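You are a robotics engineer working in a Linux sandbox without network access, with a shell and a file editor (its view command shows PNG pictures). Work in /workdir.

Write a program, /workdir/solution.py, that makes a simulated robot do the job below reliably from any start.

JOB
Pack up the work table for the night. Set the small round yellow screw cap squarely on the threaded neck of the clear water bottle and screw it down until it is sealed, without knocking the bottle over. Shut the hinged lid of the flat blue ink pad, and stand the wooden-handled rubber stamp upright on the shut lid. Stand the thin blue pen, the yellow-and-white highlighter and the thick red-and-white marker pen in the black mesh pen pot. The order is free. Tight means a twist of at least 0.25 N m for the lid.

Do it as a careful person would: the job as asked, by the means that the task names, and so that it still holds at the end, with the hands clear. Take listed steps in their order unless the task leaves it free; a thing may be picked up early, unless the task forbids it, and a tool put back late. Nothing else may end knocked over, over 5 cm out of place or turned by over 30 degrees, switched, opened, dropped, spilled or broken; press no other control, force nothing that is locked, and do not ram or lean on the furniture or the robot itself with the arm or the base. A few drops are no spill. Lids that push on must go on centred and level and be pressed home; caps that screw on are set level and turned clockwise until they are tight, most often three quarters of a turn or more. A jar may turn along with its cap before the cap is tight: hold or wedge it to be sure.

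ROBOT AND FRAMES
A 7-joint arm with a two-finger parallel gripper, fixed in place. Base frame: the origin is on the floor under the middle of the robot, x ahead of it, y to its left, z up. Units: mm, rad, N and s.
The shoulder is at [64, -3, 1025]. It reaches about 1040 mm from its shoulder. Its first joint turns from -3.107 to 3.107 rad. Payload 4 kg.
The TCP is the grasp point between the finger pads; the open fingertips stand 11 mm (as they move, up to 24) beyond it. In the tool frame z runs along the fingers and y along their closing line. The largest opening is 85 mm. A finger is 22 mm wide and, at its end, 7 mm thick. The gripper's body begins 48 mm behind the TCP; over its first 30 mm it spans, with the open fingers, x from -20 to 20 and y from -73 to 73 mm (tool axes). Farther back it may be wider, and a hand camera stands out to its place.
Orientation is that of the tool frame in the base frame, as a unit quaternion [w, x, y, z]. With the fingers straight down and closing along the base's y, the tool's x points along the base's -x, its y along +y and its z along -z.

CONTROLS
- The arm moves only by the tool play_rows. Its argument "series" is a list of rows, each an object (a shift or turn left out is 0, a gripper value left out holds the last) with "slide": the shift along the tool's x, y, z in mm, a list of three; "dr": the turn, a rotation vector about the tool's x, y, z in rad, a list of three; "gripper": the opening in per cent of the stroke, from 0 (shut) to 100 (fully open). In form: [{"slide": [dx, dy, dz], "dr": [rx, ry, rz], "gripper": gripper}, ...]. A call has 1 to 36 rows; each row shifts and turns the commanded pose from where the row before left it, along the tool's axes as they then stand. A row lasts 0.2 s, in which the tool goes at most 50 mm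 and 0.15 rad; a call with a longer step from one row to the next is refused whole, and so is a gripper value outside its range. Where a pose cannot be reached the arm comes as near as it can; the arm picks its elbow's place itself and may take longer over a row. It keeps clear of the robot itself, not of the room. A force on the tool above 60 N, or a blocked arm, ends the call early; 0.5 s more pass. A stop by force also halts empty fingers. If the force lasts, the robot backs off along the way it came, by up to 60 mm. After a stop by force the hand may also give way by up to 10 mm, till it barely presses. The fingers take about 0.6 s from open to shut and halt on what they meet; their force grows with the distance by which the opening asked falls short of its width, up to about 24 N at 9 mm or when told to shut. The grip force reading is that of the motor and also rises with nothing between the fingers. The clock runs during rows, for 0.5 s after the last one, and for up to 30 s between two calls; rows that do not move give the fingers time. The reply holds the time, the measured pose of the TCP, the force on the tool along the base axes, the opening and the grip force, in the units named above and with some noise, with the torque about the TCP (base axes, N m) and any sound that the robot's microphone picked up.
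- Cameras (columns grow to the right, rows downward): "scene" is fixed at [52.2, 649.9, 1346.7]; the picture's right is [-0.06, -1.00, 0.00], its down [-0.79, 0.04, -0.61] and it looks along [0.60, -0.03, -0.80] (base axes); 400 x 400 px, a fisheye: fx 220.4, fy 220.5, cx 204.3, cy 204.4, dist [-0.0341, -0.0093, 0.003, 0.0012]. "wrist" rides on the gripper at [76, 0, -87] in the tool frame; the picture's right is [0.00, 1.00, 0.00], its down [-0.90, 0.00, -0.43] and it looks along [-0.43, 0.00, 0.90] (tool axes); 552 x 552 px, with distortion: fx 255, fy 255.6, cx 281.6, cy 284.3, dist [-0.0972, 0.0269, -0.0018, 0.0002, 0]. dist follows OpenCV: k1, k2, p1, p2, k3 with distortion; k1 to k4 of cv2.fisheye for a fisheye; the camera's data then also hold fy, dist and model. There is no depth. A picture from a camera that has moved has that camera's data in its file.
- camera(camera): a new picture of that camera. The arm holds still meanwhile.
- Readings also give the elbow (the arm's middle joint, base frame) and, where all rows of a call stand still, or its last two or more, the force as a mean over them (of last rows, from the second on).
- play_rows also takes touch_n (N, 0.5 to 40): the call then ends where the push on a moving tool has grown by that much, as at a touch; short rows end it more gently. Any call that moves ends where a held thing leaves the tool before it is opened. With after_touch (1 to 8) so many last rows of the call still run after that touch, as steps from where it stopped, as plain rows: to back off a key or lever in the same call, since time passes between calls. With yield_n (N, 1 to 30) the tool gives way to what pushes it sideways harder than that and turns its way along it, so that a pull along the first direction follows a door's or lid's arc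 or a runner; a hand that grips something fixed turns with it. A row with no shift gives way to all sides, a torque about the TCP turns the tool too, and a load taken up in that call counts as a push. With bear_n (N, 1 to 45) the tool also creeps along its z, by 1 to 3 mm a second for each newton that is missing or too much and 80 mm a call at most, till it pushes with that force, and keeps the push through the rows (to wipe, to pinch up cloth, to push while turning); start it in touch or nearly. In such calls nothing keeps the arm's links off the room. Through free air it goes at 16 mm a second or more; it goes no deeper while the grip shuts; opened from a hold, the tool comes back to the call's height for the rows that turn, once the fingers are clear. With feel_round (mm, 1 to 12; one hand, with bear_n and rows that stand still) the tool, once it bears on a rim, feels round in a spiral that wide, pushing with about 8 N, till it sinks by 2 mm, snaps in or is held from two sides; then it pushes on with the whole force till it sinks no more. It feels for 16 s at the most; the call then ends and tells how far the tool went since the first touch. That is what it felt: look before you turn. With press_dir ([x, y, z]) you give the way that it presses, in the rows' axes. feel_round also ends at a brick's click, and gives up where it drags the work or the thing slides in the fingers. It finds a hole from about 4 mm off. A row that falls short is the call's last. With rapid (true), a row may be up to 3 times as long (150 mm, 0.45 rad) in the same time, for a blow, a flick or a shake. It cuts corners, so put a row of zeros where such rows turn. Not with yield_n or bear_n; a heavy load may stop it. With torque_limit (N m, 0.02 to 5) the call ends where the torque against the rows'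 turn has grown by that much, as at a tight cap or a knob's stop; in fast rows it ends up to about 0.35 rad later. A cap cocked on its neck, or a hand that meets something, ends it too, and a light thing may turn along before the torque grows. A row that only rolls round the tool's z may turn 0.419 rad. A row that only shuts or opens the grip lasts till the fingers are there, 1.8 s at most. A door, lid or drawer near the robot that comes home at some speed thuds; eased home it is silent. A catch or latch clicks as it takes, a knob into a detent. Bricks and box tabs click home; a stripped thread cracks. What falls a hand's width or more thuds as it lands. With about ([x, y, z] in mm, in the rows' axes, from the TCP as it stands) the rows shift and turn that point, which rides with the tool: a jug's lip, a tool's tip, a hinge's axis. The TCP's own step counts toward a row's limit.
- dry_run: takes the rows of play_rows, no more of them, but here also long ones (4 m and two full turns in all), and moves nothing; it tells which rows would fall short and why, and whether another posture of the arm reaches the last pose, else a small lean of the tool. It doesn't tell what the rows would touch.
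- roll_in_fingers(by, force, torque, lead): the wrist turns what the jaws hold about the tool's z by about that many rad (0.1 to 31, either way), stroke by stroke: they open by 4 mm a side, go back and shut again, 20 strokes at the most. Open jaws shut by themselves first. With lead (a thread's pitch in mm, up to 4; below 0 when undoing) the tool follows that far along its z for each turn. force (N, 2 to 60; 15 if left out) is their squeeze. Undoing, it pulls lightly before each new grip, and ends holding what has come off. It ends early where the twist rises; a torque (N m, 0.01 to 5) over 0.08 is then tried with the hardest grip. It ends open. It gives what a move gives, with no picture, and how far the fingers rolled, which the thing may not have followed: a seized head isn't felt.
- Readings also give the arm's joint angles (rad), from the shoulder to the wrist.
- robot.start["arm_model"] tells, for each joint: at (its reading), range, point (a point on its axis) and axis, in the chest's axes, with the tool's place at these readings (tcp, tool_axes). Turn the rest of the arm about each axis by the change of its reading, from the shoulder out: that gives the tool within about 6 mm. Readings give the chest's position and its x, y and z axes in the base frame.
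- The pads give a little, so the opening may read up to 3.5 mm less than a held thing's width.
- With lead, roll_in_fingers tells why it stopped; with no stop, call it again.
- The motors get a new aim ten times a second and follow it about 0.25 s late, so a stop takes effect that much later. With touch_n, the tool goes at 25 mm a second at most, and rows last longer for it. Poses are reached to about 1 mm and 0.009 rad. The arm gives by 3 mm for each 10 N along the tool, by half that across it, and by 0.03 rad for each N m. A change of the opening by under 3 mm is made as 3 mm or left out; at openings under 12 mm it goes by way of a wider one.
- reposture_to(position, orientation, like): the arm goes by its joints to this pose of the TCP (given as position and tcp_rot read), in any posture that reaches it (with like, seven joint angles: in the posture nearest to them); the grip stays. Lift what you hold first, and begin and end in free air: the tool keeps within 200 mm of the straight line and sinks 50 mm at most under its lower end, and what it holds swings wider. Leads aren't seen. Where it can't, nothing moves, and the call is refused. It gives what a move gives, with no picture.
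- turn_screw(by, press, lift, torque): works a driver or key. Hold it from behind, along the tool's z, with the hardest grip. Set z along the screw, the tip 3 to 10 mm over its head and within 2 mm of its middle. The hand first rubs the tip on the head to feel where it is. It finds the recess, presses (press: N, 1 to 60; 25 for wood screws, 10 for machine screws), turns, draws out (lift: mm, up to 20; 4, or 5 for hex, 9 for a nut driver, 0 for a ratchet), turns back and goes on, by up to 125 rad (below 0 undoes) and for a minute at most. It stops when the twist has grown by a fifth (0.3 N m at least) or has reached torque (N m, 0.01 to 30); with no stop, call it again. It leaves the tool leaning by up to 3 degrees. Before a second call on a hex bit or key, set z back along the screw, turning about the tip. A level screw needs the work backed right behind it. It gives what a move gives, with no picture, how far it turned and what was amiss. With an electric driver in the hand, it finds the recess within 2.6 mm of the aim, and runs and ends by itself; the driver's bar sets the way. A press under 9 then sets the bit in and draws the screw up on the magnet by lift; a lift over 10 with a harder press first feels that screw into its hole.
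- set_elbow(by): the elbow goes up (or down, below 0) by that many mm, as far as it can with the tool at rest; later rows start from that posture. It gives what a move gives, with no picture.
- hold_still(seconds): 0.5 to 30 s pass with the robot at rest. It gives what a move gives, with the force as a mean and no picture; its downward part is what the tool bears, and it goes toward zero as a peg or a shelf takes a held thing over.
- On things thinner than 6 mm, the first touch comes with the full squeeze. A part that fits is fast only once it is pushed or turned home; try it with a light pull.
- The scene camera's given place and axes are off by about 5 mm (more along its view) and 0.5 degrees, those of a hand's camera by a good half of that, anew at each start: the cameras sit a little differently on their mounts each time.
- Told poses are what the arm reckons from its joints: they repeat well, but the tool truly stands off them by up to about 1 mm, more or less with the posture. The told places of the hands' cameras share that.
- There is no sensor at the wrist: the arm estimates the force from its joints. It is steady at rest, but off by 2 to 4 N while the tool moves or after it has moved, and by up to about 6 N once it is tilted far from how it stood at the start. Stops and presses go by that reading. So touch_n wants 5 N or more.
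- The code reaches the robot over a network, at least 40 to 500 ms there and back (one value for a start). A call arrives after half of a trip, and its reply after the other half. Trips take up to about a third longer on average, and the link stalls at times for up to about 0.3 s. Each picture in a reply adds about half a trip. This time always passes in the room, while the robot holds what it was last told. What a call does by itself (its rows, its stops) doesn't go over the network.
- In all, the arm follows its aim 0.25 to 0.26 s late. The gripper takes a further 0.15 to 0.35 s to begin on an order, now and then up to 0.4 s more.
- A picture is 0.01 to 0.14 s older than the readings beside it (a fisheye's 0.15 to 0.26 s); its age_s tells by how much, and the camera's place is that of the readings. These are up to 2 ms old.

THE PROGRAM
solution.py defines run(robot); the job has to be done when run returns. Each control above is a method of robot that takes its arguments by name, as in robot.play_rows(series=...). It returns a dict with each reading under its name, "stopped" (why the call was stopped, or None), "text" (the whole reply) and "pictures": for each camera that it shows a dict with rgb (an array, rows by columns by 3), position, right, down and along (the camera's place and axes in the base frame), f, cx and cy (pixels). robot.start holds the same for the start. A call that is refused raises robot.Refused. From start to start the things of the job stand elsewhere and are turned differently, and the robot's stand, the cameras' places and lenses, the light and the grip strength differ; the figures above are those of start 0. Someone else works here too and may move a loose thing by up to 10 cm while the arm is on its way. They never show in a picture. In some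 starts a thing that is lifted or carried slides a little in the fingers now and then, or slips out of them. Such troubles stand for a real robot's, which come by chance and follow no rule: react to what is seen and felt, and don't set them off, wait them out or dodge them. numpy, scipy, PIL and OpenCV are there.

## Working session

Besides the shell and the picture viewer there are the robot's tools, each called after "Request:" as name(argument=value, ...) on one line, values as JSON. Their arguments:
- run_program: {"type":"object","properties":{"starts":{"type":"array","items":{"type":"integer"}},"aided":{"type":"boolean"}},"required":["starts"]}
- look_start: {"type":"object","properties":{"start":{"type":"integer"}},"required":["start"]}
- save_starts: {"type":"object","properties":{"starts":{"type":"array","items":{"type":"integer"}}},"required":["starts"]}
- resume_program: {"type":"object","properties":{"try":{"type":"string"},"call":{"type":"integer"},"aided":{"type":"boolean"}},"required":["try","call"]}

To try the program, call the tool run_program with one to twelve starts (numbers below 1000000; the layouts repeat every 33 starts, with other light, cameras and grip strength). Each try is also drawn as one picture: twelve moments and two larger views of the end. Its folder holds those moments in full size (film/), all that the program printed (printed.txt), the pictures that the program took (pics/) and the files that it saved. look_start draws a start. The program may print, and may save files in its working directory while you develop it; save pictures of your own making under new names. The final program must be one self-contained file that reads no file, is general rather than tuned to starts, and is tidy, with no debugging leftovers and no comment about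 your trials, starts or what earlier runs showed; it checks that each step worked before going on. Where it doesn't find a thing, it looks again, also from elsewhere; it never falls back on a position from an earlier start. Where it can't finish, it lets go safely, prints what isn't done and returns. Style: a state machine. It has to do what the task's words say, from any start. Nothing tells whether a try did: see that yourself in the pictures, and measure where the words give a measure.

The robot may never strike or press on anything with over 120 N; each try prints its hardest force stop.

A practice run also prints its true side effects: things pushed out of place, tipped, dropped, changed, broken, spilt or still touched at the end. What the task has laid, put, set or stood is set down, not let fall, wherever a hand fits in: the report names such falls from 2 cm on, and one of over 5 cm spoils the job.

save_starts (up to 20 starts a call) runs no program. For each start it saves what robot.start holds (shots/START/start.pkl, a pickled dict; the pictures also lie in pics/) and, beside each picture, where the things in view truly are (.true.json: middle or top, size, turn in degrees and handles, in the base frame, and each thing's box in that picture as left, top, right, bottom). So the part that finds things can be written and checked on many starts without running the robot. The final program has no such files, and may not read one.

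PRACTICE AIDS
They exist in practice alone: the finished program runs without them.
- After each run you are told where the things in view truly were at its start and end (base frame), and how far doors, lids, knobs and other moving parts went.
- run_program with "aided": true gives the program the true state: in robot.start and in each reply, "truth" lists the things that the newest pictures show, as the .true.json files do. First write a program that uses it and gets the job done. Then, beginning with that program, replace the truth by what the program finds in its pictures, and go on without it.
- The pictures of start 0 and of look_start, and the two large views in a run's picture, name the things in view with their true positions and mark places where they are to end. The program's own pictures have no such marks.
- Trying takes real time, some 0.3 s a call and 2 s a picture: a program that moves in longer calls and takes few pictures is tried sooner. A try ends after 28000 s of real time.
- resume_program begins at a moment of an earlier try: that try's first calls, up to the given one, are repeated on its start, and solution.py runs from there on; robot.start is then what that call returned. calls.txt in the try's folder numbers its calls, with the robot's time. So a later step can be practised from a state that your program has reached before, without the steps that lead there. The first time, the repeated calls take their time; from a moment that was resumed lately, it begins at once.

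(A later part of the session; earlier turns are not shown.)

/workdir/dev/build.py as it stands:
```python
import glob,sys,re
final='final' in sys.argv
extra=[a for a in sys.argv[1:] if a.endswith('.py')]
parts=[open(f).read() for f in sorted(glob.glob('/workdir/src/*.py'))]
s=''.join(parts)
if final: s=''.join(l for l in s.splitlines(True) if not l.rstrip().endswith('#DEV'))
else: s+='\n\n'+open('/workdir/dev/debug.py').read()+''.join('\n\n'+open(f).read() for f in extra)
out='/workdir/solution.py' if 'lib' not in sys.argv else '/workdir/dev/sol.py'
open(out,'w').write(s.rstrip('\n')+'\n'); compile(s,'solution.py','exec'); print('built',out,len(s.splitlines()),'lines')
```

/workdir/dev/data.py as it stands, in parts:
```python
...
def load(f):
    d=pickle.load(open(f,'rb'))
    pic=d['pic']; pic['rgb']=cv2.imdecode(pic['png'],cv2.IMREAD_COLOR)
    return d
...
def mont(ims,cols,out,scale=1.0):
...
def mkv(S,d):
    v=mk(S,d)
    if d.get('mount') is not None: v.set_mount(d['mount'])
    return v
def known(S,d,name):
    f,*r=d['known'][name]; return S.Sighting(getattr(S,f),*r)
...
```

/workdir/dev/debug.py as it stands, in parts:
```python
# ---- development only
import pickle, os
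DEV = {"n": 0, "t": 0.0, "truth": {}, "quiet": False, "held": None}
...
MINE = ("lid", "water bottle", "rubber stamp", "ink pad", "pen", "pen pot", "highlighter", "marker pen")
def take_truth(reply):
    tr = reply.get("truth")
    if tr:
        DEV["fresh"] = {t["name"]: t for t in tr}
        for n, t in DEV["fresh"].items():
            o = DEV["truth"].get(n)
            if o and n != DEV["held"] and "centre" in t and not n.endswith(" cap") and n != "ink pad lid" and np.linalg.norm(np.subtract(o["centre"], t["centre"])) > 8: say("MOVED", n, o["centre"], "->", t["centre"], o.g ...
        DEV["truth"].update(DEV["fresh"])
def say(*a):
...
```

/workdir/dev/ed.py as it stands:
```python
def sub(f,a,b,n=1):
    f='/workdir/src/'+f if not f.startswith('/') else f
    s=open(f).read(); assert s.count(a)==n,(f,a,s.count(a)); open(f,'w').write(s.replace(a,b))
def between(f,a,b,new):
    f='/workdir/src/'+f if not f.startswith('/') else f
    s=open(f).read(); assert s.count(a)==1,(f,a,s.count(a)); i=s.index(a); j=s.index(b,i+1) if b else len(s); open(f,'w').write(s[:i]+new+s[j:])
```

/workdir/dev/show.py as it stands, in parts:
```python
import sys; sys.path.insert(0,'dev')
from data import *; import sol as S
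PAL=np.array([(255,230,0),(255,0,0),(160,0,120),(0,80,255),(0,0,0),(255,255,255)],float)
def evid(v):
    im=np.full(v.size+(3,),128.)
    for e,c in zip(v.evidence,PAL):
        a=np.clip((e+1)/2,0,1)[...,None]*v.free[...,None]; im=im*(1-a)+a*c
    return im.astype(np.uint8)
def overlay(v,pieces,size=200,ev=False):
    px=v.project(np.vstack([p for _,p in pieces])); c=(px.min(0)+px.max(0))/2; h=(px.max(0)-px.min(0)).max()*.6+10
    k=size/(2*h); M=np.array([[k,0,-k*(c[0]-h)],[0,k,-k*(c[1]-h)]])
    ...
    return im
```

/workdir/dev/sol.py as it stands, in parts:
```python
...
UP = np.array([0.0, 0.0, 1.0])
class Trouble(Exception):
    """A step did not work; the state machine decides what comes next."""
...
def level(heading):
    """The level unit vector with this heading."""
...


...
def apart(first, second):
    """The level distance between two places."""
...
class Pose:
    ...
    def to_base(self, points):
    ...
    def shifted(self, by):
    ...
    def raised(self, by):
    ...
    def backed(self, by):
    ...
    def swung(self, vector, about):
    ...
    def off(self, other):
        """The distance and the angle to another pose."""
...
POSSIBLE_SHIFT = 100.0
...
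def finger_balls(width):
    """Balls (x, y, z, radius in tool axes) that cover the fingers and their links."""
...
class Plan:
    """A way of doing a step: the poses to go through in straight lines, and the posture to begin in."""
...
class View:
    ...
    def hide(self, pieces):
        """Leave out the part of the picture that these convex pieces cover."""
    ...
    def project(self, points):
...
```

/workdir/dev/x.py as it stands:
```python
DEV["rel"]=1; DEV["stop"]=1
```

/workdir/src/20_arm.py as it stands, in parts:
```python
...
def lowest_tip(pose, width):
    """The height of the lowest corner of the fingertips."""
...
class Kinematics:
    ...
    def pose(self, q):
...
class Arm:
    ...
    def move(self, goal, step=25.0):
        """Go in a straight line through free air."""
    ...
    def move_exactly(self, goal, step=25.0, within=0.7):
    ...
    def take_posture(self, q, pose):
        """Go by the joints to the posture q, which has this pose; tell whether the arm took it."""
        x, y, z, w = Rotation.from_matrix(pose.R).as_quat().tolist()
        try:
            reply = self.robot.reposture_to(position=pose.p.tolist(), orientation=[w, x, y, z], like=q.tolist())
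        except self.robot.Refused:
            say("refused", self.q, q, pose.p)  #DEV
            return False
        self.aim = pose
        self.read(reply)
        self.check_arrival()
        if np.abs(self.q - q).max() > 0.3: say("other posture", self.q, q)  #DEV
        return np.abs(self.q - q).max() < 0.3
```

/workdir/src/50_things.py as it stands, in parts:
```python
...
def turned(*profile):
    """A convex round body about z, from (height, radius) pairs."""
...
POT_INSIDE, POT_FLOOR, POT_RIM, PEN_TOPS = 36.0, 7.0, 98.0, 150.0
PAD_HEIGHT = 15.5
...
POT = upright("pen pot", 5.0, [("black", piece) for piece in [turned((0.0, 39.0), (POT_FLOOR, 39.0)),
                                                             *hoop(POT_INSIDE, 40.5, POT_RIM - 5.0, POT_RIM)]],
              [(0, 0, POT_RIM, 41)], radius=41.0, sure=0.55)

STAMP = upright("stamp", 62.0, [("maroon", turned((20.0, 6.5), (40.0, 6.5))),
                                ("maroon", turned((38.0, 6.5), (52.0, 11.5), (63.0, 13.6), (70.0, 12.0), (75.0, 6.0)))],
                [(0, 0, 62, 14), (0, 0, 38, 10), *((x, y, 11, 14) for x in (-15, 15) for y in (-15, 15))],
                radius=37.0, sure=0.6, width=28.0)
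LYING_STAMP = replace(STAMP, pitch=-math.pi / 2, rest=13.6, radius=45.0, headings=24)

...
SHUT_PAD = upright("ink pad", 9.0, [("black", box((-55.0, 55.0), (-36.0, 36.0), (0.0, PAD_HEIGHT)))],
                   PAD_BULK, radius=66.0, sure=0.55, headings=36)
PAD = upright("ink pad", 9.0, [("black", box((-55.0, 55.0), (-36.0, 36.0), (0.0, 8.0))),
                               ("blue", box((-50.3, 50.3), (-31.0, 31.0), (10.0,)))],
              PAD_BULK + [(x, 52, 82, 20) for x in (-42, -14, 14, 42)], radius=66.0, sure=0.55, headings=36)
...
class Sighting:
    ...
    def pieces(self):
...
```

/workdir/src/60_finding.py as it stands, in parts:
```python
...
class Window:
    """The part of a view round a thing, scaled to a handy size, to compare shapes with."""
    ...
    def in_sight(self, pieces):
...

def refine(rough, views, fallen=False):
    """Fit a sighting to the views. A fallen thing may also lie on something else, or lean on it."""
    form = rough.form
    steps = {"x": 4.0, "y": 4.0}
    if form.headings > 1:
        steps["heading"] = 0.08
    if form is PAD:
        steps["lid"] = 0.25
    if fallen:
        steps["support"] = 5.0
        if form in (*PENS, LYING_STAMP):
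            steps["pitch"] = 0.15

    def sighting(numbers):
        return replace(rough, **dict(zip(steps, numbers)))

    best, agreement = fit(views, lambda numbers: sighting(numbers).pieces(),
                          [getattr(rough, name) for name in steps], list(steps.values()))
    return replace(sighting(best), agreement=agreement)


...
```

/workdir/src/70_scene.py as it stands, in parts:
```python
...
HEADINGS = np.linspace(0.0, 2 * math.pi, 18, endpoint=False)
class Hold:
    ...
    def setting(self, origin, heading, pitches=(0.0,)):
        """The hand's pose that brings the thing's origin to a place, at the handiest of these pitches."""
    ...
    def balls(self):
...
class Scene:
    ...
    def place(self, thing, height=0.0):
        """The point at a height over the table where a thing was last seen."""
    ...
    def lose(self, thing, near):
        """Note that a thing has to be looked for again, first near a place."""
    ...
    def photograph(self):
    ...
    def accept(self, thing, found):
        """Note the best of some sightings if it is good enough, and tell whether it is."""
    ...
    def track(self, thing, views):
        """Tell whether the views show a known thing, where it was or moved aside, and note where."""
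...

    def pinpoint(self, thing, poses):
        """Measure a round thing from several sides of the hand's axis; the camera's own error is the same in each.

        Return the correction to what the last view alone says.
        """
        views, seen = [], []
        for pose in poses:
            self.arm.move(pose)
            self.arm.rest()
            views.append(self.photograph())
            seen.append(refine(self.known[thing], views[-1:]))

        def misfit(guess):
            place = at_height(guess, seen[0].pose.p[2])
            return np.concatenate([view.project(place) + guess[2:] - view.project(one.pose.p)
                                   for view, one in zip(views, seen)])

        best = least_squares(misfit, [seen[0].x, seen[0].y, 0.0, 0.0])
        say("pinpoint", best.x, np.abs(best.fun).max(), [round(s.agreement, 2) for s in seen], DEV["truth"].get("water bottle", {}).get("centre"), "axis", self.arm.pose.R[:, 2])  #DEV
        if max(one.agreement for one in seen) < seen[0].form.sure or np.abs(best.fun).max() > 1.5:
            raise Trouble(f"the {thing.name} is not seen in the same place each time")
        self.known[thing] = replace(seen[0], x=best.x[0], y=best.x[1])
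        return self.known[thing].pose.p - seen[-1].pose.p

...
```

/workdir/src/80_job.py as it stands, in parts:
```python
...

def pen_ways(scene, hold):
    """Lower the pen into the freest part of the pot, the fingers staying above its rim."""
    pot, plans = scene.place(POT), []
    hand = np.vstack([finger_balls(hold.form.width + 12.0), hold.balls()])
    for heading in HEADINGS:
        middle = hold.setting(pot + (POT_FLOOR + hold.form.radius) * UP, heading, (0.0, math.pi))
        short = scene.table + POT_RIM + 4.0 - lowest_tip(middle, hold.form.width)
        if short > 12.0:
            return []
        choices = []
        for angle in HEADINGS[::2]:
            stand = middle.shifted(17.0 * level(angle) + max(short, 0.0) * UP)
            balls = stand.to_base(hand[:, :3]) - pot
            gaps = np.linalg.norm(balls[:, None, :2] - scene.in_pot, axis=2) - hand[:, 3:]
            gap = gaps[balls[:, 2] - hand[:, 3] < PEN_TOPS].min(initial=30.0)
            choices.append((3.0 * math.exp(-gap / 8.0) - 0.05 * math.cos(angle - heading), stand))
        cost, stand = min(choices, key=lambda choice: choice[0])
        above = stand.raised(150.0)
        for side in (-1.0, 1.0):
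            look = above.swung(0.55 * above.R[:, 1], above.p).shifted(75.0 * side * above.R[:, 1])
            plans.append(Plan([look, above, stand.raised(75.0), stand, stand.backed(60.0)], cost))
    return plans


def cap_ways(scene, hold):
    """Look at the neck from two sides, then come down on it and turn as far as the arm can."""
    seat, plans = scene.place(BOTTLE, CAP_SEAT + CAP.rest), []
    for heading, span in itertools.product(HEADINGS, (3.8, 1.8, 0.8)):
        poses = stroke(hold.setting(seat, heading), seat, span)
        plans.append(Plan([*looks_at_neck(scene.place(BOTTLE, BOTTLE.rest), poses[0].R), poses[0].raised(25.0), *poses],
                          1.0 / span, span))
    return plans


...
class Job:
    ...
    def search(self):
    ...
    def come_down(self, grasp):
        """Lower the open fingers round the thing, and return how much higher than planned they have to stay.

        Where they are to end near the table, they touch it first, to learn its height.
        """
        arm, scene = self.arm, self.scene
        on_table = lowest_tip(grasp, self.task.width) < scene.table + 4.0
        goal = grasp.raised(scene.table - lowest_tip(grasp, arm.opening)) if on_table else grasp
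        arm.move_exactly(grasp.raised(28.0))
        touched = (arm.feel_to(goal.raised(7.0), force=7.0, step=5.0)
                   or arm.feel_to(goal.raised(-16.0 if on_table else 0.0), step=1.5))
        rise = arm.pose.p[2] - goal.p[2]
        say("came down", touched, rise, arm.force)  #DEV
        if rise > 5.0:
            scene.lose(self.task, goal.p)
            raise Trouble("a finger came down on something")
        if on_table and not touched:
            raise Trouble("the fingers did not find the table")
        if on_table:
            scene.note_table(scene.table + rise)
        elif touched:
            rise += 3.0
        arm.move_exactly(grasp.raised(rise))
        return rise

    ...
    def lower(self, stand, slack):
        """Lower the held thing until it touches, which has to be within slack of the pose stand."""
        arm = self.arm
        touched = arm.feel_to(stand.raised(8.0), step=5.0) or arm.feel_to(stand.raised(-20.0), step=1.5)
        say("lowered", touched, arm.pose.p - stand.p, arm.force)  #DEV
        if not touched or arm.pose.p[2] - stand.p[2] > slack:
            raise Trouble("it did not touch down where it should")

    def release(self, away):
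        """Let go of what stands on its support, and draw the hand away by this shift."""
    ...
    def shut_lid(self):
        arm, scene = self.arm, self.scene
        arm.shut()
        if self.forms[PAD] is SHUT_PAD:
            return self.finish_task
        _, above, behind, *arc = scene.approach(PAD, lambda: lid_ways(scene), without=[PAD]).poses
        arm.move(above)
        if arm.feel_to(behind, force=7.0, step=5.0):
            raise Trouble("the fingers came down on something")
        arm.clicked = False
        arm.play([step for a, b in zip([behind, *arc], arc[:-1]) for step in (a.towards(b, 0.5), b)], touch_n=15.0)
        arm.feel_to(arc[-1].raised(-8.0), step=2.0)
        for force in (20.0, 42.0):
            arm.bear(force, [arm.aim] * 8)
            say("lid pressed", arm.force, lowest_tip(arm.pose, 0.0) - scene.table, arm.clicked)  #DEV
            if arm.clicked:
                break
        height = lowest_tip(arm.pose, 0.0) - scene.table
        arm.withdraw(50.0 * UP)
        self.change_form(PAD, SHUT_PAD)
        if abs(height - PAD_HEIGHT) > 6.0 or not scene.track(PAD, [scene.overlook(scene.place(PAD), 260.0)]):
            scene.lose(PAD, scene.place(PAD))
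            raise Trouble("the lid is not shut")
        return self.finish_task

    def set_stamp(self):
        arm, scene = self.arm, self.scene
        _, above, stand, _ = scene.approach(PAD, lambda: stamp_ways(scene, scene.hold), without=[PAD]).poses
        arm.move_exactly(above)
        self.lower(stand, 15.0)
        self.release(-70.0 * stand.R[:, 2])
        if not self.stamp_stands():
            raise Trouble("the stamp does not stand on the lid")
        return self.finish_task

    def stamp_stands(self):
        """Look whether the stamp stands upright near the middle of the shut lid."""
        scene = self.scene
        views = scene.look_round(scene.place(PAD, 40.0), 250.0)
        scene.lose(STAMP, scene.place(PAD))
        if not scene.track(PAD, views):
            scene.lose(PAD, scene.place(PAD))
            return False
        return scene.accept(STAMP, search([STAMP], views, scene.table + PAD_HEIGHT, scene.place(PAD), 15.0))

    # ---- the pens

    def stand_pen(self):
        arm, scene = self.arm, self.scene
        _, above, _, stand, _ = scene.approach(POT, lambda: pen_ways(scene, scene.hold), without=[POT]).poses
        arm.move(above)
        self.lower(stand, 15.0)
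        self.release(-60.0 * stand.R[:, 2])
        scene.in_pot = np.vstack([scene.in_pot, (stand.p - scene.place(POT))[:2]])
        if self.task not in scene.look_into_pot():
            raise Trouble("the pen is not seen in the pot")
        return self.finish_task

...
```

```bash
cd /workdir && cat > /tmp/p.py <<'EOF'
import sys; sys.path.insert(0,'dev')
from ed import *
# refusal text
sub('20_arm.py','''        except self.robot.Refused:
            say("refused", self.q, q, pose.p)  #DEV''','''        except self.robot.Refused:
            say("refused", self.q, q, pose.p, str(sys.exc_info()[1])[:200])  #DEV''')
sub('/workdir/dev/debug.py','import pickle, os','import pickle, os, sys')
sub('/workdir/dev/debug.py','if o and n != DEV["held"]','if o and n in MINE and n != DEV["held"]')
# partial views
sub('60_finding.py','def refine(rough, views, fallen=False):','def refine(rough, views, fallen=False, least_in_sight=0.5):')
sub('60_finding.py','list(steps.values()))\n    return replace(sighting(best)','list(steps.values()), least_in_sight)\n    return replace(sighting(best)')
sub('50_things.py','[(0, 0, POT_RIM, 41)], radius=41.0, sure=0.55)','[(0, 0, POT_RIM, 41)], radius=41.0, sure=0.48)')
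sub('50_things.py','PAD_BULK, radius=66.0, sure=0.55, headings=36)\nPAD','PAD_BULK, radius=66.0, sure=0.5, headings=36)\nPAD')
sub('50_things.py','LYING_STAMP = replace','STAMP_OUTLINE = turned((0.0, 34.0), (22.0, 34.0), (76.0, 14.0)) - STAMP.rest * UP\nLYING_STAMP = replace')
sub('70_scene.py','''    def pinpoint(self, thing, poses):''','''    def confirm(self, thing):
        """A last look before the hand touches: the thing has to be where it was, as far as it is in sight."""
        last, view = self.known[thing], self.photograph()
        if Window(view, last.pieces()).in_sight(last.pieces()) > 0.3:
            seen = refine(last, [view], least_in_sight=0.1)
            say("confirm", thing.name, Window(view, last.pieces()).in_sight(last.pieces()), seen.agreement, last.pose.off(seen.pose)[0], last.pose.off(seen.pose)[1], "v%d" % DEV["n"])  #DEV
            distance, angle = last.pose.off(seen.pose)
            if seen.agreement < 0.6 * last.form.sure or distance > 8.0 or angle > 0.15:
                raise Trouble(f"the {thing.name} has moved")
        else: say("confirm", thing.name, "NOT IN SIGHT", "v%d" % DEV["n"])  #DEV

    def pinpoint(self, thing, poses):''')
sub('80_job.py','''        arm.move_exactly(grasp.raised(28.0))
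''','''        arm.move_exactly(grasp.raised(28.0))
        scene.confirm(self.task)
''')
sub('80_job.py','''            raise Trouble("the fingers came down on something")
''','''            raise Trouble("the fingers came down on something")
        scene.confirm(PAD)
''')
sub('80_job.py','''        arm.move_exactly(above)
        self.lower(stand, 15.0)''','''        arm.move_exactly(above)
        scene.confirm(PAD)
        self.lower(stand, 10.0)''')
sub('80_job.py','if not touched or arm.pose.p[2] - stand.p[2] > slack:','if not touched or abs(arm.pose.p[2] - stand.p[2]) > slack:')
between('80_job.py','''        scene.lose(STAMP, scene.place(PAD))
''','    # ---- the pens','''        scene.lose(STAMP, scene.place(PAD))
        found = search([STAMP], views, scene.table + PAD_HEIGHT, scene.place(PAD), POSSIBLE_SHIFT + 30.0)[:1]
        for view, stamp in itertools.product(views, found):
            view.hide([stamp.pose.to_base(STAMP_OUTLINE)])
        if not scene.track(PAD, views):
            scene.lose(PAD, scene.place(PAD))
            return False
        return scene.accept(STAMP, [stamp for stamp in found if apart(stamp.pose.p, scene.place(PAD)) < 15.0])

''')
between('80_job.py','def pen_ways(scene, hold):','def cap_ways(','''def pen_ways(scene, hold):
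    """Lower the pen into a free part of the pot, the fingers staying above its rim; fill it from the far side."""
    pot, plans = scene.place(POT), []
    fingers = finger_balls(hold.form.width + 12.0)
    spots = np.array([share * (POT_INSIDE - hold.form.radius_across - 9.0) * level(angle)
                      for share in (0.5, 1.0) for angle in HEADINGS])

    def crowding(balls, scale):
        gaps = np.linalg.norm((spots[:, None] + balls[:, :3])[..., None, :2] - scene.in_pot, axis=3) - balls[:, 3:]
        return np.exp(-gaps.min(axis=(1, 2), initial=40.0) / scale)

    for heading in HEADINGS:
        middle = hold.setting(pot + (POT_FLOOR + hold.form.radius) * UP, heading, (0.0, math.pi))
        short = scene.table + POT_RIM + 4.0 - lowest_tip(middle, hold.form.width)
        if short > 12.0:
            return []
        hand = np.column_stack([middle.to_base(fingers[:, :3]) - pot, fingers[:, 3]])
        costs = (6.0 * crowding(np.array([(0.0, 0.0, 0.0, hold.form.width / 2)]), 4.0)
                 + crowding(hand[hand[:, 2] - hand[:, 3] < PEN_TOPS], 8.0) - 0.02 * spots @ middle.R[:, 2])
        stand = middle.shifted(spots[np.argmin(costs)] + max(short, 0.0) * UP)
        above = stand.raised(150.0)
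        for side in (-1.0, 1.0):
            look = above.swung(0.55 * above.R[:, 1], above.p).shifted(75.0 * side * above.R[:, 1])
            plans.append(Plan([look, above, stand.raised(75.0), stand, stand.backed(60.0)], min(costs.min(), 8.0)))
    return plans


''')
sub('80_job.py','hold.form.radius_across','hold.form.width / 2')
between('80_job.py','''        arm.move(above)
        self.lower(stand, 15.0)
        self.release(-60.0''','''        if self.task not in scene.look_into_pot''','''        arm.move(above)
        scene.confirm(POT)
        spot = (stand.to_base(scene.hold.pose.p) - scene.place(POT))[:2]
        say("spot", spot, stand.R[:, 2], len(scene.in_pot))  #DEV
        scene.in_pot = np.vstack([scene.in_pot, spot])
        self.lower(stand, 15.0)
        self.release(-60.0 * stand.R[:, 2])
''')
EOF
python3 /tmp/p.py && echo 'DEV["stop"]=0; DEV["tasks"]=["ink pad","stamp","marker pen","highlighter","thin pen"]' > dev/x.py && python3 dev/build.py dev/x.py
cat > dev/lg.sh <<'EOF'
#!/bin/bash
# usage: lg.sh RUN [extra exclude pattern]
for d in /workdir/runs/$1_start*; do echo "--- $(basename $d)"; sed -n '/== choose/,$p' $d/log.txt | grep -v "\] go\|== choose\|== finish\|palm \|SOUND heard: click\|came down\|\] grip${2:+\|$2}" | cut -c1-${W:-170}; done
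EOF
chmod +x dev/lg.sh
```

```text
built /workdir/solution.py 1886 lines
```

Request:
run_program(starts=[0,26,5], aided=true)

```text
start 0: the program ran to its end; ended at 389 s after 214 calls; force stops 0; side effects: none; picture: runs/039_start0/film.png
truly, at the start (base frame, mm): water bottle middle [493.0, 371.0, 886.0], turned -116.0 degrees; ink pad lid middle [422.0, 533.0, 822.0], turned to 110.0 degrees (shut 0.0, open 180.0); rubber stamp middle [625.0, 166.0, 817.0], turned 84.0 degrees; ink pad middle [466.0, 503.0, 786.0], turned 56.0 degrees; pen middle [316.0, -127.0, 785.0], turned -84.0 degrees; pen pot middle [725.0, 264.0, 829.0], turned -51.0 degrees; highlighter middle [490.0, -47.0, 788.0], turned 0.0 degrees; marker pen middle [391.0, -101.0, 789.0], turned 0.0 degrees; lid middle [460.0, 250.0, 786.0], turned -90.0 degrees
truly, at the end (base frame, mm): water bottle middle [493.0, 371.0, 886.0], turned -116.0 degrees; ink pad lid middle [468.0, 503.0, 794.0], turned to -0.0 degrees (shut 0.0, open 180.0); rubber stamp middle [502.0, 491.0, 833.0], turned 157.0 degrees; pen middle [717.0, 285.0, 851.0], turned 59.0 degrees; pen pot middle [725.0, 264.0, 829.0], turned -51.0 degrees; highlighter middle [723.0, 247.0, 838.0], turned 37.0 degrees; marker pen middle [730.0, 281.0, 843.0], turned 58.0 degrees; marker pen cap middle [730.0, 281.0, 896.0], turned 58.0 degrees; highlighter cap middle [723.0, 246.0, 885.0], turned 37.0 degrees; poetry book cover middle [680.0, 466.0, 811.0], turned to -0.0 degrees (shut 0.0, open 180.0); book middle [680.0, 462.0, 795.0], turned -90.0 degrees; lid middle [460.0, 250.0, 786.0], turned -90.0 degrees; book label middle [832.0, 450.0, 780.0], turned -90.0 degrees; sponge middle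 [875.0, 285.0, 796.0]; paste tub lid middle [915.0, 420.0, 826.0], turned -90.0 degrees; paste tub middle [915.0, 420.0, 804.0], turned -90.0 degrees
truly, parts that move: ink pad lid turns from 0 (shut) to 180 (open) degrees: 110 at the start, -0 to 110 on the way, -0 at the end; poetry book cover turns from 0 (shut) to 180 (open) degrees: -0 at the start, -0 to -0 on the way, -0 at the end; spray bottle trigger turns from 0 (shut) to 20 (open) degrees: -0 at the start, -0 to -0 on the way, -0 at the end; desk fan vanes turns from 0 (shut) to 180 (open) degrees: -0 at the start, -0 to -0 on the way, -0 at the end; left table drawer slides from 0 (shut) to 330 (open) mm: 0 at the start, 0 to 0 on the way, 0 at the end; middle table drawer slides from 0 (shut) to 330 (open) mm: 0 at the start, 0 to 0 on the way, 0 at the end; kitchen scale tare button slides from 0 (shut) to 2 (open) mm: -0 at the start, -0 to -0 on the way, -0 at the end; right table drawer slides from 0 (shut) to 330 (open) mm: 0 at the start, 0 to 0 on the way, 0 at the end
Trouble with standing the stamp on the pad: the stamp does not stand on the lid.
Trouble with shutting the ink pad: the hand did not get where it was sent.
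Trouble with shutting the ink pad: the fingers came down on something.
Trouble with shutting the ink pad: the fingers came down on something.
Trouble with shutting the ink pad: the fingers came down on something.
Trouble with shutting the ink pad: the fingers came down on something.
Trouble with shutting the ink pad: the fingers came down on something.
Trouble with shutting the ink pad: the fingers came down on something.
Trouble with shutting the ink pad: the fingers came down on something.
Not done: shutting the ink pad.
Not done: standing the stamp on the pad.

start 26: the program ran to its end; ended at 570 s after 326 calls; force stops 0; side effects: none; picture: runs/039_start26/film.png
truly, at the start (base frame, mm): water bottle middle [645.0, 97.0, 886.0], turned -8.0 degrees; ink pad lid middle [497.0, 373.0, 822.0], turned to 110.0 degrees (shut 0.0, open 180.0); rubber stamp middle [573.0, 227.0, 817.0], turned -61.0 degrees; ink pad middle [462.0, 414.0, 786.0], turned -139.0 degrees; pen middle [452.0, 12.0, 785.0], turned 10.0 degrees; pen pot middle [802.0, 88.0, 829.0], turned 172.0 degrees; highlighter middle [540.0, -97.0, 788.0], turned 0.0 degrees; marker pen middle [441.0, -151.0, 789.0], turned 0.0 degrees
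truly, at the end (base frame, mm): water bottle middle [645.0, 97.0, 886.0], turned -8.0 degrees; ink pad lid middle [462.0, 414.0, 794.0], turned to -0.0 degrees (shut 0.0, open 180.0); rubber stamp middle [451.0, 389.0, 833.0], turned -41.0 degrees; ink pad middle [462.0, 414.0, 786.0], turned -139.0 degrees; pen middle [481.0, 48.0, 784.0], turned 78.0 degrees; pen pot middle [802.0, 88.0, 829.0], turned 172.0 degrees; lid middle [510.0, 200.0, 786.0], turned -90.0 degrees; poetry book cover middle [730.0, 416.0, 811.0], turned to -0.0 degrees (shut 0.0, open 180.0); book middle [730.0, 412.0, 795.0], turned -90.0 degrees; left table drawer middle [548.0, 495.0, 657.0], slid to 0.0 (shut 0.0, open 330.0)
truly, parts that move: ink pad lid turns from 0 (shut) to 180 (open) degrees: 110 at the start, -0 to 110 on the way, -0 at the end; poetry book cover turns from 0 (shut) to 180 (open) degrees: -0 at the start, -0 to -0 on the way, -0 at the end; spray bottle trigger turns from 0 (shut) to 20 (open) degrees: -0 at the start, -0 to -0 on the way, -0 at the end; left table drawer slides from 0 (shut) to 330 (open) mm: 0 at the start, 0 to 0 on the way, 0 at the end; middle table drawer slides from 0 (shut) to 330 (open) mm: 0 at the start, 0 to 0 on the way, 0 at the end; kitchen scale tare button slides from 0 (shut) to 2 (open) mm: -0 at the start, -0 to -0 on the way, -0 at the end; desk fan vanes turns from 0 (shut) to 180 (open) degrees: -0 at the start, -0 to -0 on the way, -0 at the end; desk fan speed dial turns from 0 (shut) to 120 (open) degrees: 0 at the start, 0 to 0 on the way, 0 at the end
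Trouble with standing the highlighter in the pot: the arm has no free way there.
Trouble with standing the thin pen in the pot: the arm has no free way there.
Trouble with standing the thin pen in the pot: the arm has no free way there.
Trouble with standing the thin pen in the pot: it slipped out of the fingers.
Trouble with standing the thin pen in the pot: the fingers did not close on it squarely.
Trouble with standing the thin pen in the pot: the hand did not get where it was sent.
Trouble with standing the thin pen in the pot: the hand did not get where it was sent.
Trouble with standing the thin pen in the pot: the hand did not get where it was sent.
Trouble with standing the thin pen in the pot: the hand did not get where it was sent.
Trouble with standing the stamp on the pad: the arm has no free way there.
Trouble with standing the stamp on the pad: the arm has no free way there.
Trouble with standing the stamp on the pad: the arm has no free way there.
Trouble with standing the stamp on the pad: the arm has no free way there.
Trouble with standing the stamp on the pad: the arm has no free way there.
Trouble with standing the stamp on the pad: the arm has no free way there.
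Trouble with standing the stamp on the pad: the arm has no free way there.
Trouble with standing the stamp on the pad: the arm has no free way there.
Trouble with standing the stamp on the pad: the arm has no free way there.
Not done: standing the stamp on the pad.
Not done: standing the thin pen in the pot.

start 5: the program ran to its end; ended at 626 s after 375 calls; force stops 0; side effects: none; picture: runs/039_start5/film.png
truly, at the start (base frame, mm): water bottle middle [562.0, 220.0, 886.0], turned 162.0 degrees; ink pad lid middle [312.0, 444.0, 822.0], turned to 110.0 degrees (shut 0.0, open 180.0); rubber stamp middle [496.0, 520.0, 817.0], turned 13.0 degrees; ink pad middle [364.0, 432.0, 786.0], turned 77.0 degrees; pen middle [363.0, 211.0, 785.0], turned 77.0 degrees; pen pot middle [711.0, 316.0, 829.0], turned -37.0 degrees; highlighter middle [491.0, 3.0, 788.0], turned 0.0 degrees; marker pen middle [391.0, -51.0, 789.0], turned 0.0 degrees
truly, at the end (base frame, mm): water bottle middle [562.0, 220.0, 886.0], turned 162.0 degrees; ink pad lid middle [364.0, 432.0, 794.0], turned to -0.0 degrees (shut 0.0, open 180.0); rubber stamp middle [364.0, 432.0, 833.0], turned -27.0 degrees; ink pad middle [364.0, 432.0, 786.0], turned 77.0 degrees; pen middle [682.0, 307.0, 855.0], turned -174.0 degrees; pen pot middle [711.0, 316.0, 829.0], turned -37.0 degrees; highlighter middle [720.0, 305.0, 838.0], turned 55.0 degrees; marker pen middle [714.0, 335.0, 843.0], turned 56.0 degrees; marker pen cap middle [714.0, 335.0, 896.0], turned 56.0 degrees; highlighter cap middle [720.0, 305.0, 885.0], turned 55.0 degrees; poetry book cover middle [680.0, 516.0, 811.0], turned to -0.0 degrees (shut 0.0, open 180.0); book middle [680.0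, 512.0, 795.0], turned -90.0 degrees; lid middle [460.0, 300.0, 786.0], turned -90.0 degrees; book label middle [832.0, 500.0, 780.0], turned -90.0 degrees; sponge middle [875.0, 335.0, 796.0]; paste tub lid middle [915.0, 470.0, 826.0], turned -90.0 degrees
truly, parts that move: ink pad lid turns from 0 (shut) to 180 (open) degrees: 110 at the start, -0 to 110 on the way, -0 at the end; poetry book cover turns from 0 (shut) to 180 (open) degrees: -0 at the start, -0 to -0 on the way, -0 at the end; desk fan vanes turns from 0 (shut) to 180 (open) degrees: -0 at the start, -0 to -0 on the way, -0 at the end; spray bottle trigger turns from 0 (shut) to 20 (open) degrees: -0 at the start, -0 to -0 on the way, -0 at the end; kitchen scale tare button slides from 0 (shut) to 2 (open) mm: -0 at the start, -0 to -0 on the way, -0 at the end; left table drawer slides from 0 (shut) to 330 (open) mm: 0 at the start, 0 to 0 on the way, 0 at the end; middle table drawer slides from 0 (shut) to 330 (open) mm: 0 at the start, 0 to 0 on the way, 0 at the end
Trouble with standing the stamp on the pad: the stamp does not stand on the lid.
Trouble with shutting the ink pad: the ink pad is not seen in one place for long.
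Trouble with shutting the ink pad: the ink pad is not seen in one place for long.
Trouble with shutting the ink pad: the ink pad is not seen in one place for long.
Trouble with shutting the ink pad: the ink pad is not seen in one place for long.
Trouble with shutting the ink pad: the ink pad is not seen in one place for long.
Trouble with shutting the ink pad: the ink pad is not seen in one place for long.
Trouble with shutting the ink pad: the ink pad is not seen in one place for long.
Trouble with shutting the ink pad: the ink pad is not seen in one place for long.
Not done: shutting the ink pad.
Not done: standing the stamp on the pad.
```

```bash
cd /workdir/runs; f() { grep -v "\] go\|== choose\|== finish\|SOUND heard: click\|came down\|\] grip" | cut -c1-${1:-190}; }; echo "--- 0"; sed -n '/== choose/,$p' 039_start0/log.txt | f | head -50; echo "--- 5"; sed -n '/== pick stamp/,$p' 039_start5/log.txt | f | head -28
```

```text
--- 0
[30] == shut_lid ink pad
[50] find PAD 0.86/0.00 [465.8,502.1] 55   err -0.2,-0.9 v7 
[54] confirm ink pad 1.00 0.91 0.23 0.00 v8
[65] lid pressed [-2.1,-3.,16.7] 13.10 True
[68] find SHUT_PAD 0.96/0.00 [465.6,502.9] 56   err -1.4,-1.1 v9 
[68] == pick stamp
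[76] find STAMP 0.93/0.00 [624.5,166.2]    err -0.5,0.2,1.5 tilt 0 v10 
[79] confirm stamp 1.00 0.89 0.08 0.00 v11
[86] held STAMP 0.86 bias [0.8,-1.04,-0.01] change [0.,0.,0.] px 0.5 true [0.07,-0.49,0.46] v12
[88] == set_stamp stamp
[95] held STAMP 0.72 bias [0.8,-1.04,-0.01] change [-0.19,-0.99,0.02] px 1.8 true [-0.06,0.35,0.86] v13
[95] find SHUT_PAD 0.96/0.00 [466.3,502.9] 55   err -0.7,-1.1 v13 
[100] held STAMP 0.79 bias [0.8,-1.04,-0.01] change [-0.05,-0.33,0.03] px 1.1 true [0.08,0.27,1.76] v14
[100] confirm ink pad 0.93 0.57 1.87 0.00 v14
[104] lowered True [-0.83,0.42,0.1] [0.,1.7,0.2]
[112] find SHUT_PAD 0.35/0.00 [440.9,499.5] 143   err -26.1,-4.5 v16 LOW
[112] TROUBLE the stamp does not stand on the lid
[112] == recover stamp
[112] == search stamp
[118] find PAD 0.67/0.39 [466.2,503.] 235  {'SHUT_PAD': 0.66} err -0.8,-1.0 v18 
[124] find PAD 0.68/0.00 [466.6,502.6] 56  {'SHUT_PAD': 0.67} err -0.4,-1.4 v20 
[124] == shut_lid ink pad
[131] find PAD 0.67/0.36 [465.9,502.8] 56   err -1.1,-1.2 v21 
[134] MOVED rubber stamp [466.0, 503.0, 833.0] -> [487.0, 497.0, 833.0] 163.00 165.00 0
[134] off 28.68 0.03 [-2.6,8.8,27.2] [0.03,-0.02,0.01] [0.88,0.93,-0.01,0.88,0.,1.3,-1.49] [-7.3,3.9,32.3]
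[134] TROUBLE the hand did not get where it was sent
[134] == recover ink pad
[135] == shut_lid ink pad
[140] find PAD 0.74/0.00 [467.2,502.3] 55   err -0.8,-0.7 v22 
[141] MOVED rubber stamp [487.0, 497.0, 833.0] -> [497.0, 492.0, 834.0] 165.00 164.00 4
[144] == recover ink pad
[146] == shut_lid ink pad
[149] find PAD 0.81/0.00 [467.6,502.7] 56   err -0.4,-0.3 v23 
[153] == recover ink pad
[155] == pick marker pen
[163] find MARKER 0.89/0.00 [390.3,-92.5] 269   err -0.8,1.0,1.5 tilt 90 v24 
[166] confirm marker pen 1.00 0.88 0.44 0.00 v25
[174] held MARKER 0.90 bias [-0.62,2.33,-0.01] change [0.,0.,0.] px 1.2 true [0.96,-0.59,0.38] v26
[176] == stand_pen marker pen
[181] held MARKER 0.90 bias [-0.62,2.33,-0.01] change [-1.62,0.05,-0.] px 2.8 true [1.04,-0.32,0.] v27
[181] find POT 0.81/0.00 [725.9,264.8]    err 0.9,0.8 v27 
[183] held MARKER 0.74 bias [-0.62,2.33,-0.01] change [-2.66,0.45,-0.01] px 4.2 true [1.24,-0.05,-0.25] v28
[183] confirm pen pot NOT IN SIGHT v28
[183] spot [3.1,17.7] [0.16,0.89,-0.44] 0
[192] lowered True [0.23,-1.27,-2.6] [-0.5,-2.4,5.5]
[206] find POT 0.65/0.00 [724.1,262.7]    err -0.9,-1.3 v30 
[206] in pot {'marker pen': 1283, 'highlighter': 0, 'thin pen': 0} 21
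[206] == pick highlighter
[212] find HIGHLIGHTER 0.90/0.00 [489.7,-39.2] 269   err -0.4,1.0,0.4 tilt 90 v31 
[214] confirm highlighter 1.00 0.92 0.01 0.00 v32
--- 5
[70] == pick stamp
[76] find STAMP 0.91/0.00 [494.,520.1]    err -2.0,0.1,2.7 tilt 0 v10 
[78] confirm stamp 1.00 0.86 0.57 0.00 v11
[84] held STAMP 0.76 bias [-0.39,5.47,0.04] change [0.,0.,0.] px 5.3 true [2.1,0.46,1.71] v12
[87] == set_stamp stamp
[91] held STAMP 0.82 bias [-0.39,5.47,0.04] change [-1.22,-1.29,-0.02] px 3.1 true [1.47,0.5,2.62] v13
[91] find SHUT_PAD 0.73/0.00 [363.8,433.4] 77   err -0.2,1.4 v13 
[94] held STAMP 0.90 bias [-0.39,5.47,0.04] change [1.36,-5.98,0.29] px 10.5 true [1.07,0.1,2.02] v14
[94] confirm ink pad 0.93 0.45 0.67 0.01 v14
[99] lowered True [0.01,-0.44,-0.] [1.4,0.2,-0.3]
[110] find SHUT_PAD 0.44/0.00 [208.5,335.6] 40   err -155.5,-96.4 v16 LOW
[110] TROUBLE the stamp does not stand on the lid
[110] == recover stamp
[110] == search stamp
[113] refused [1.21,0.49,-0.03,1.12,0.22,1.54,-1.59] [1.7,0.37,0.,1.64,0.62,1.28,-1.93] [176.2,433.4,1028.2] it found no way there; nothing moved
[113] refused [1.21,0.49,-0.03,1.12,0.22,1.54,-1.59] [1.89,-0.06,0.1,1.6,0.51,1.42,-1.85] [131.4,367.7,1190.8] it found no way there; nothing moved
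[116] find PAD 0.60/0.20 [362.6,433.1] 78  {'SHUT_PAD': 0.6} err -1.4,1.1 v18 
[124] find PAD 0.62/0.00 [363.2,433.4] 77  {'SHUT_PAD': 0.62} err -0.8,1.4 v20 
[124] == shut_lid ink pad
[132] find PAD 0.46/0.24 [363.2,433.5] 258   err -0.8,1.5 v21 LOW
[132] refused [1.1,0.54,0.,1.43,-0.,1.17,-1.32] [1.68,0.38,0.,1.66,0.63,1.25,-1.93] [184.4,433.4,1019.2] it found no way there; nothing moved
[135] refused [1.3,0.1,0.02,1.53,0.24,1.2,-1.62] [1.68,0.38,0.,1.66,0.63,1.25,-1.93] [184.4,433.4,1019.2] it found no way there; nothing moved
[138] find PAD 0.60/0.18 [363.3,433.4] 78   err -0.7,1.4 v22 
[142] find PAD 0.46/0.19 [363.3,433.4] 257   err -0.7,1.4 v23 LOW
[142] refused [1.1,0.54,0.,1.43,-0.,1.18,-1.31] [1.68,0.38,0.,1.66,0.63,1.25,-1.93] [184.4,433.4,1019.2] it found no way there; nothing moved
[145] refused [1.24,0.19,0.,1.23,0.12,1.12,-1.5] [1.68,0.38,0.,1.66,0.63,1.25,-1.93] [184.4,433.4,1019.2] it found no way there; nothing moved
[148] find PAD 0.60/0.18 [362.3,433.2] 257   err -1.7,1.2 v24 
[152] find PAD 0.47/0.21 [363.9,433.2] 77   err -0.1,1.2 v25 LOW
```

```bash
cd /workdir/runs; f() { grep -v "\] go\|== choose\|== finish\|SOUND heard: click\|came down\|\] grip" | cut -c1-${1:-190}; }; grep -h refused 039_start*/log.txt | cut -c1-330 | awk 'NR%12==1' | head -6;  sed -n '/== pick stamp/,$p' 039_start26/log.txt | grep -v refused | f | head -120
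```

```text
[204] refused [-0.39,0.65,-0.01,0.89,0.78,0.52,1.71] [-0.22,0.66,-0.,0.81,1.79,-0.57,1.39] [909.9,-22.7,1379.2] it found no way there; nothing moved
[219] refused [0.01,0.24,0.1,1.12,0.22,1.,-0.04] [-0.09,0.67,0.,1.04,-0.54,1.23,-1.88] [713.6,96.5,1052.4] it found no way there; nothing moved
[306] refused [-0.23,0.58,-0.36,0.78,-1.74,-0.03,-1.14] [-0.12,0.18,-0.12,1.43,-0.91,0.7,-1.76] [677.9,156.9,1305.5] it found no way there; nothing moved
[312] refused [-0.23,0.58,-0.36,0.78,-1.74,-0.03,-1.14] [-0.11,0.4,0.41,1.65,-0.29,-0.7,0.05] [706.3,-350.2,1358.] it found no way there; nothing moved
[142] refused [1.1,0.54,0.,1.43,-0.,1.18,-1.31] [1.68,0.38,0.,1.66,0.63,1.25,-1.93] [184.4,433.4,1019.2] it found no way there; nothing moved
[200] refused [1.09,0.54,-0.02,1.44,0.02,1.17,-1.33] [1.69,0.38,0.,1.66,0.63,1.25,-1.93] [183.7,433.3,1019.2] it found no way there; nothing moved
[72] == pick stamp
[78] find STAMP 0.92/0.00 [573.3,228.1]    err 0.3,1.1,1.9 tilt 0 v10 
[80] confirm stamp 1.00 0.89 0.41 0.00 v11
[87] held STAMP 0.83 bias [0.57,-0.59,-0.] change [0.,0.,0.] px 0.3 true [1.08,-0.1,0.88] v12
[90] == set_stamp stamp
[93] held STAMP 0.85 bias [0.57,-0.59,-0.] change [0.94,-0.22,0.01] px 1.3 true [1.49,-0.13,1.48] v13
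[93] find SHUT_PAD 0.88/0.00 [462.1,414.6] 221   err 0.1,0.6 v13 
[99] held STAMP 0.84 bias [0.57,-0.59,-0.] change [0.41,-0.1,0.] px 0.6 true [0.96,0.53,1.28] v14
[99] confirm ink pad 0.86 0.59 0.55 0.00 v14
[104] lowered True [0.49,0.27,-0.1] [1.,1.9,3.1]
[114] find SHUT_PAD 0.90/0.00 [461.9,413.1] 42   err -0.1,-0.9 v16 
[114] find STAMP 0.93/0.00 [462.4,414.1]  z15.5 p0.00  err -0.6,0.1,1.4 tilt 0 v16 
[114] == pick marker pen
[122] find MARKER 0.89/0.00 [440.2,-140.9] 269   err -0.9,2.6,1.9 tilt 90 v17 
[126] confirm marker pen 1.00 0.90 0.69 0.00 v18
[134] held MARKER 0.91 bias [-0.29,2.62,0.] change [0.,0.,0.] px 1.8 true [2.29,-0.15,1.15] v19
[138] == stand_pen marker pen
[146] held MARKER 0.83 bias [-0.29,2.62,0.] change [-1.61,1.5,-0.01] px 2.3 true [2.16,-0.7,0.66] v20
[146] find POT 0.79/0.00 [803.4,90.1]    err 1.4,2.1 v20 
[148] held MARKER 0.80 bias [-0.29,2.62,0.] change [-2.25,3.01,-0.03] px 2.9 true [2.07,-0.2,0.34] v21
[148] confirm pen pot NOT IN SIGHT v21
[148] spot [9.,15.6] [0.45,0.78,-0.44] 0
[158] lowered True [-0.3,-1.48,-2.06] [0.3,0.9,0.]
[177] find POT 0.70/0.00 [802.1,87.3]    err 0.1,-0.7 v23 
[177] in pot {'marker pen': 996, 'highlighter': 0, 'thin pen': 0} 22
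[177] == pick highlighter
[182] find HIGHLIGHTER 0.91/0.00 [541.2,-89.6] 269   err 1.0,0.7,0.5 tilt 90 v24 
[184] confirm highlighter 1.00 0.92 0.64 0.00 v25
[192] held HIGHLIGHTER 0.89 bias [-0.29,0.82,-0.01] change [0.,0.,0.] px 0.5 true [-0.81,-0.02,0.18] v26
[195] == stand_pen highlighter
[217] TROUBLE the arm has no free way there
[217] == recover highlighter
[219] == stand_pen highlighter
[227] held HIGHLIGHTER 0.85 bias [-0.29,0.82,-0.01] change [-2.26,2.8,0.09] px 4.4 true [-0.42,0.21,3.94] v27
[227] find POT 0.71/0.00 [803.2,90.1]    err 1.2,2.1 v27 
[230] held HIGHLIGHTER 0.65 bias [-0.29,0.82,-0.01] change [-2.27,5.92,0.09] px 4.5 true [0.66,-0.81,3.46] v28
[230] confirm pen pot NOT IN SIGHT v28
[230] spot [-14.2,-11.9] [0.45,0.78,-0.44] 22
[240] lowered True [-0.99,-1.24,-2.04] [1.,-1.2,0.3]
[258] find POT 0.62/0.00 [802.7,87.2]    err 0.7,-0.8 v30 
[258] in pot {'marker pen': 873, 'highlighter': 1073, 'thin pen': 0} 41
[258] == pick thin pen
[277] find THIN_PEN 0.83/0.00 [452.3,14.5] 190   err 0.3,2.5,0.0 tilt 0 v31 
[282] confirm thin pen 1.00 0.88 0.52 0.00 v32
[292] held THIN_PEN 0.90 bias [-0.52,2.88,0.05] change [0.,0.,0.] px 2.4 true [0.67,-1.66,0.23] v33
[295] == stand_pen thin pen
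[306] TROUBLE the arm has no free way there
[306] == recover thin pen
[312] == stand_pen thin pen
[312] TROUBLE the arm has no free way there
[312] == recover thin pen
[318] == put_down thin pen
[340] lowered True [0.44,0.29,-0.1] [-0.4,0.1,2.9]
[344] == pick thin pen
[348] find THIN_PEN 0.83/0.00 [449.8,11.7] -100   err -2.2,-0.3,0.0 tilt 0 v34 
[351] confirm thin pen 1.00 0.84 0.22 0.01 v35
[358] held THIN_PEN 0.88 bias [-1.94,2.89,0.03] change [0.,0.,0.] px 2.1 true [-0.62,-1.64,-0.11] v36
[362] == stand_pen thin pen
[366] STOPPED the held thing left the tool; the commanded pose is now the measured one
[366] SOUND heard: thud ['heard']
[366] TROUBLE it slipped out of the fingers
[366] == recover thin pen
[368] == search thin pen
[373] find THIN_PEN 0.79/0.20 [481.2,46.4] 258   err -0.8,-1.6,1.2 tilt 54 v38 
[381] find THIN_PEN 0.84/0.00 [480.6,46.9] 258 z0.0 p0.10  err -1.4,-1.1,1.2 tilt 54 v40 
[381] == pick thin pen
[385] find THIN_PEN 0.85/0.00 [480.8,47.2] 258 z0.0 p0.10  err -1.2,-0.8,1.2 tilt 54 v41 
[389] confirm thin pen 1.00 0.87 0.53 0.00 v42
[395] TROUBLE the fingers did not close on it squarely
[395] == recover thin pen
[397] STOPPED stopped in row 3: the held thing left the tool; the commanded pose is now the measured one
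[397] == search thin pen
[402] find THIN_PEN 0.77/0.20 [479.5,47.] 258   err -1.5,-1.0,1.2 tilt 36 v44 
[410] find THIN_PEN 0.87/0.00 [479.3,45.8] 257 z-16.0 p-0.16  err -1.7,-2.2,-14.8 tilt 36 v46 
[410] == pick thin pen
[429] find THIN_PEN 0.89/0.00 [481.4,51.7] 258 z-16.0 p0.00  err 0.4,3.7,-14.8 tilt 36 v47 
[431] find THIN_PEN 0.88/0.00 [481.1,51.4] 258 z-16.0 p0.00  err 0.1,3.4,-14.8 tilt 36 v48 
[433] confirm thin pen 1.00 0.89 2.22 0.00 v49
[439] off 12.40 0.01 [1.3,0.5,12.3] [0.,-0.01,0.] [-0.34,0.65,-0.04,2.,2.41,-0.67,-0.84] [-3.8,3.,29.6]
[439] TROUBLE the hand did not get where it was sent
[439] == recover thin pen
[441] == pick thin pen
[443] find THIN_PEN 0.88/0.00 [481.2,51.7] 258 z-16.0 p0.00  err 0.2,3.7,-15.0 tilt 36 v50 
[447] confirm thin pen 1.00 0.88 2.58 0.00 v51
[453] off 12.92 0.01 [2.7,0.2,12.6] [0.,-0.01,0.01] [-0.34,0.65,-0.04,1.99,2.42,-0.67,-0.85] [1.1,1.5,28.2]
[453] TROUBLE the hand did not get where it was sent
[453] == recover thin pen
[454] STOPPED stopped in row 3: the held thing left the tool; the commanded pose is now the measured one
[454] == pick thin pen
[456] find THIN_PEN 0.89/0.00 [481.2,51.2] 258 z-16.0 p0.00  err 0.2,3.2,-15.2 tilt 36 v52 
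[458] confirm thin pen 1.00 0.88 1.87 0.01 v53
[464] off 13.43 0.01 [2.4,-0.2,13.2] [0.,-0.01,0.01] [-0.33,0.65,-0.03,1.99,2.41,-0.68,-0.84] [-3.1,-1.1,32.7]
[464] TROUBLE the hand did not get where it was sent
[464] == recover thin pen
[466] == pick thin pen
[469] find THIN_PEN 0.88/0.00 [481.3,51.6] 258 z-16.0 p0.00  err 0.3,3.6,-15.2 tilt 36 v54 
[472] confirm thin pen 1.00 0.88 2.14 0.00 v55
[478] off 13.08 0.01 [2.6,-0.,12.8] [0.,-0.01,-0.01] [-0.34,0.65,-0.04,2.,2.41,-0.66,-0.85] [-3.6,-0.4,29.3]
[478] TROUBLE the hand did not get where it was sent
[478] == recover thin pen
[479] STOPPED stopped in row 3: the held thing left the tool; the commanded pose is now the measured one
[479] == review 
[495] find SHUT_PAD 0.96/0.00 [435.1,416.4] 131   err -26.9,2.4 v57 
[495] find stamp NONE v57
[507] find POT 0.60/0.00 [801.8,87.8]    err -0.2,-0.2 v59 
[507] in pot {'marker pen': 1248, 'highlighter': 1155, 'thin pen': 0} 39
[507] == search stamp
[514] find STAMP 0.75/0.20 [466.4,413.8]   {'LYING_STAMP': 0.53} err 3.4,-0.2,-15.9 tilt 0 v61 
[520] find LYING_STAMP 0.94/0.00 [461.2,413.1] 64 z62.8 p-1.38 {'STAMP': 0.93} err 0.2,3.3,48.0 tilt 0 v63 
[520] == pick stamp
[531] find LYING_STAMP 0.85/0.00 [462.9,412.1] 64 z62.8 p-1.38  err 1.9,2.3,48.0 tilt 0 v64 
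[533] confirm stamp 1.00 0.95 1.32 0.02 v65
[543] held LYING_STAMP 0.93 bias [5.81,-4.79,0.04] change [0.,0.,0.] px 5.2 true [-23.2,-0.2,42.1] v66
[546] == put_down stamp
[546] TROUBLE the arm has no free way there
[546] == recover stamp
[548] == set_stamp stamp
[548] TROUBLE the arm has no free way there
[548] == recover stamp
[550] == put_down stamp
```

```bash
cd /workdir; grep -n "grip\|came down" runs/039_start26/log.txt | sed -n 7,14p; python3 dev/build.py lib; cat > /tmp/t.py <<'EOF'
import sys; sys.path.insert(0,'dev')
from show import *
import glob
ims=[]
for run,ns in (('039_start26',(32,33,39,40,42,45,46,49)),):
    for n in ns:
        d=load(glob.glob('runs/%s/v%03d_*'%(run,n))[0]); v=mkv(S,d); t=d['truth']['pen']
        c=np.array(t['centre']); px=v.project(c); r=60*255/np.linalg.norm(c-v.camera.p)*1.3; k=330/(2*r)
        ims.append(cv2.warpAffine(v.rgb,np.array([[k,0,-k*(px[0]-r)],[0,k,-k*(px[1]-r)]]),(330,330)))
        print(n,{a:t[a] for a in t if a!='box'})
mont(ims,4,'/tmp/m.png')
EOF
python3 /tmp/t.py | cut -c1-250
```

```text
123:[286] came down True 0.00 [-0.8,-0.3,2.]
124:[292] grip 9.20 [-0.08,0.39,1.1]
202:[356] came down True 0.14 [-0.5,0.9,1.9]
203:[358] grip 9.20 [1.26,1.29,2.25]
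224:[393] came down False -0.82 [-0.6,-0.2,1.5]
225:[395] grip 0.00 [0.81,1.08,4.95]
244:[437] came down True -0.20 [-1.9,-0.3,0.7]
253:[451] came down True -0.20 [-0.1,0.3,0.4]
built /workdir/dev/sol.py 1883 lines
32 {'name': 'pen', 'centre': [452.0, 12.0, 785.0], 'size': [142.0, 12.0, 10.0], 'yaw': 10.0, 'tilt': 0, 'foot_top_z': [780.0, 790.0]}
33 {'name': 'pen', 'centre': [452.0, 12.0, 785.0], 'size': [142.0, 12.0, 10.0], 'yaw': 11.0, 'tilt': 0, 'foot_top_z': [780.0, 790.0]}
39 {'name': 'pen', 'centre': [482.0, 48.0, 784.0], 'size': [142.0, 12.0, 10.0], 'yaw': 78.0, 'tilt': 54, 'foot_top_z': [776.0, 792.0]}
40 {'name': 'pen', 'centre': [482.0, 48.0, 784.0], 'size': [142.0, 12.0, 10.0], 'yaw': 78.0, 'tilt': 54, 'foot_top_z': [776.0, 792.0]}
42 {'name': 'pen', 'centre': [482.0, 48.0, 784.0], 'size': [142.0, 12.0, 10.0], 'yaw': 78.0, 'tilt': 54, 'foot_top_z': [776.0, 792.0]}
45 {'name': 'pen', 'centre': [481.0, 48.0, 784.0], 'size': [142.0, 12.0, 10.0], 'yaw': 78.0, 'tilt': 36, 'foot_top_z': [777.0, 792.0]}
46 {'name': 'pen', 'centre': [481.0, 48.0, 784.0], 'size': [142.0, 12.0, 10.0], 'yaw': 78.0, 'tilt': 36, 'foot_top_z': [777.0, 792.0]}
49 {'name': 'pen', 'centre': [481.0, 48.0, 784.0], 'size': [142.0, 12.0, 10.0], 'yaw': 78.0, 'tilt': 36, 'foot_top_z': [777.0, 792.0]}
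```

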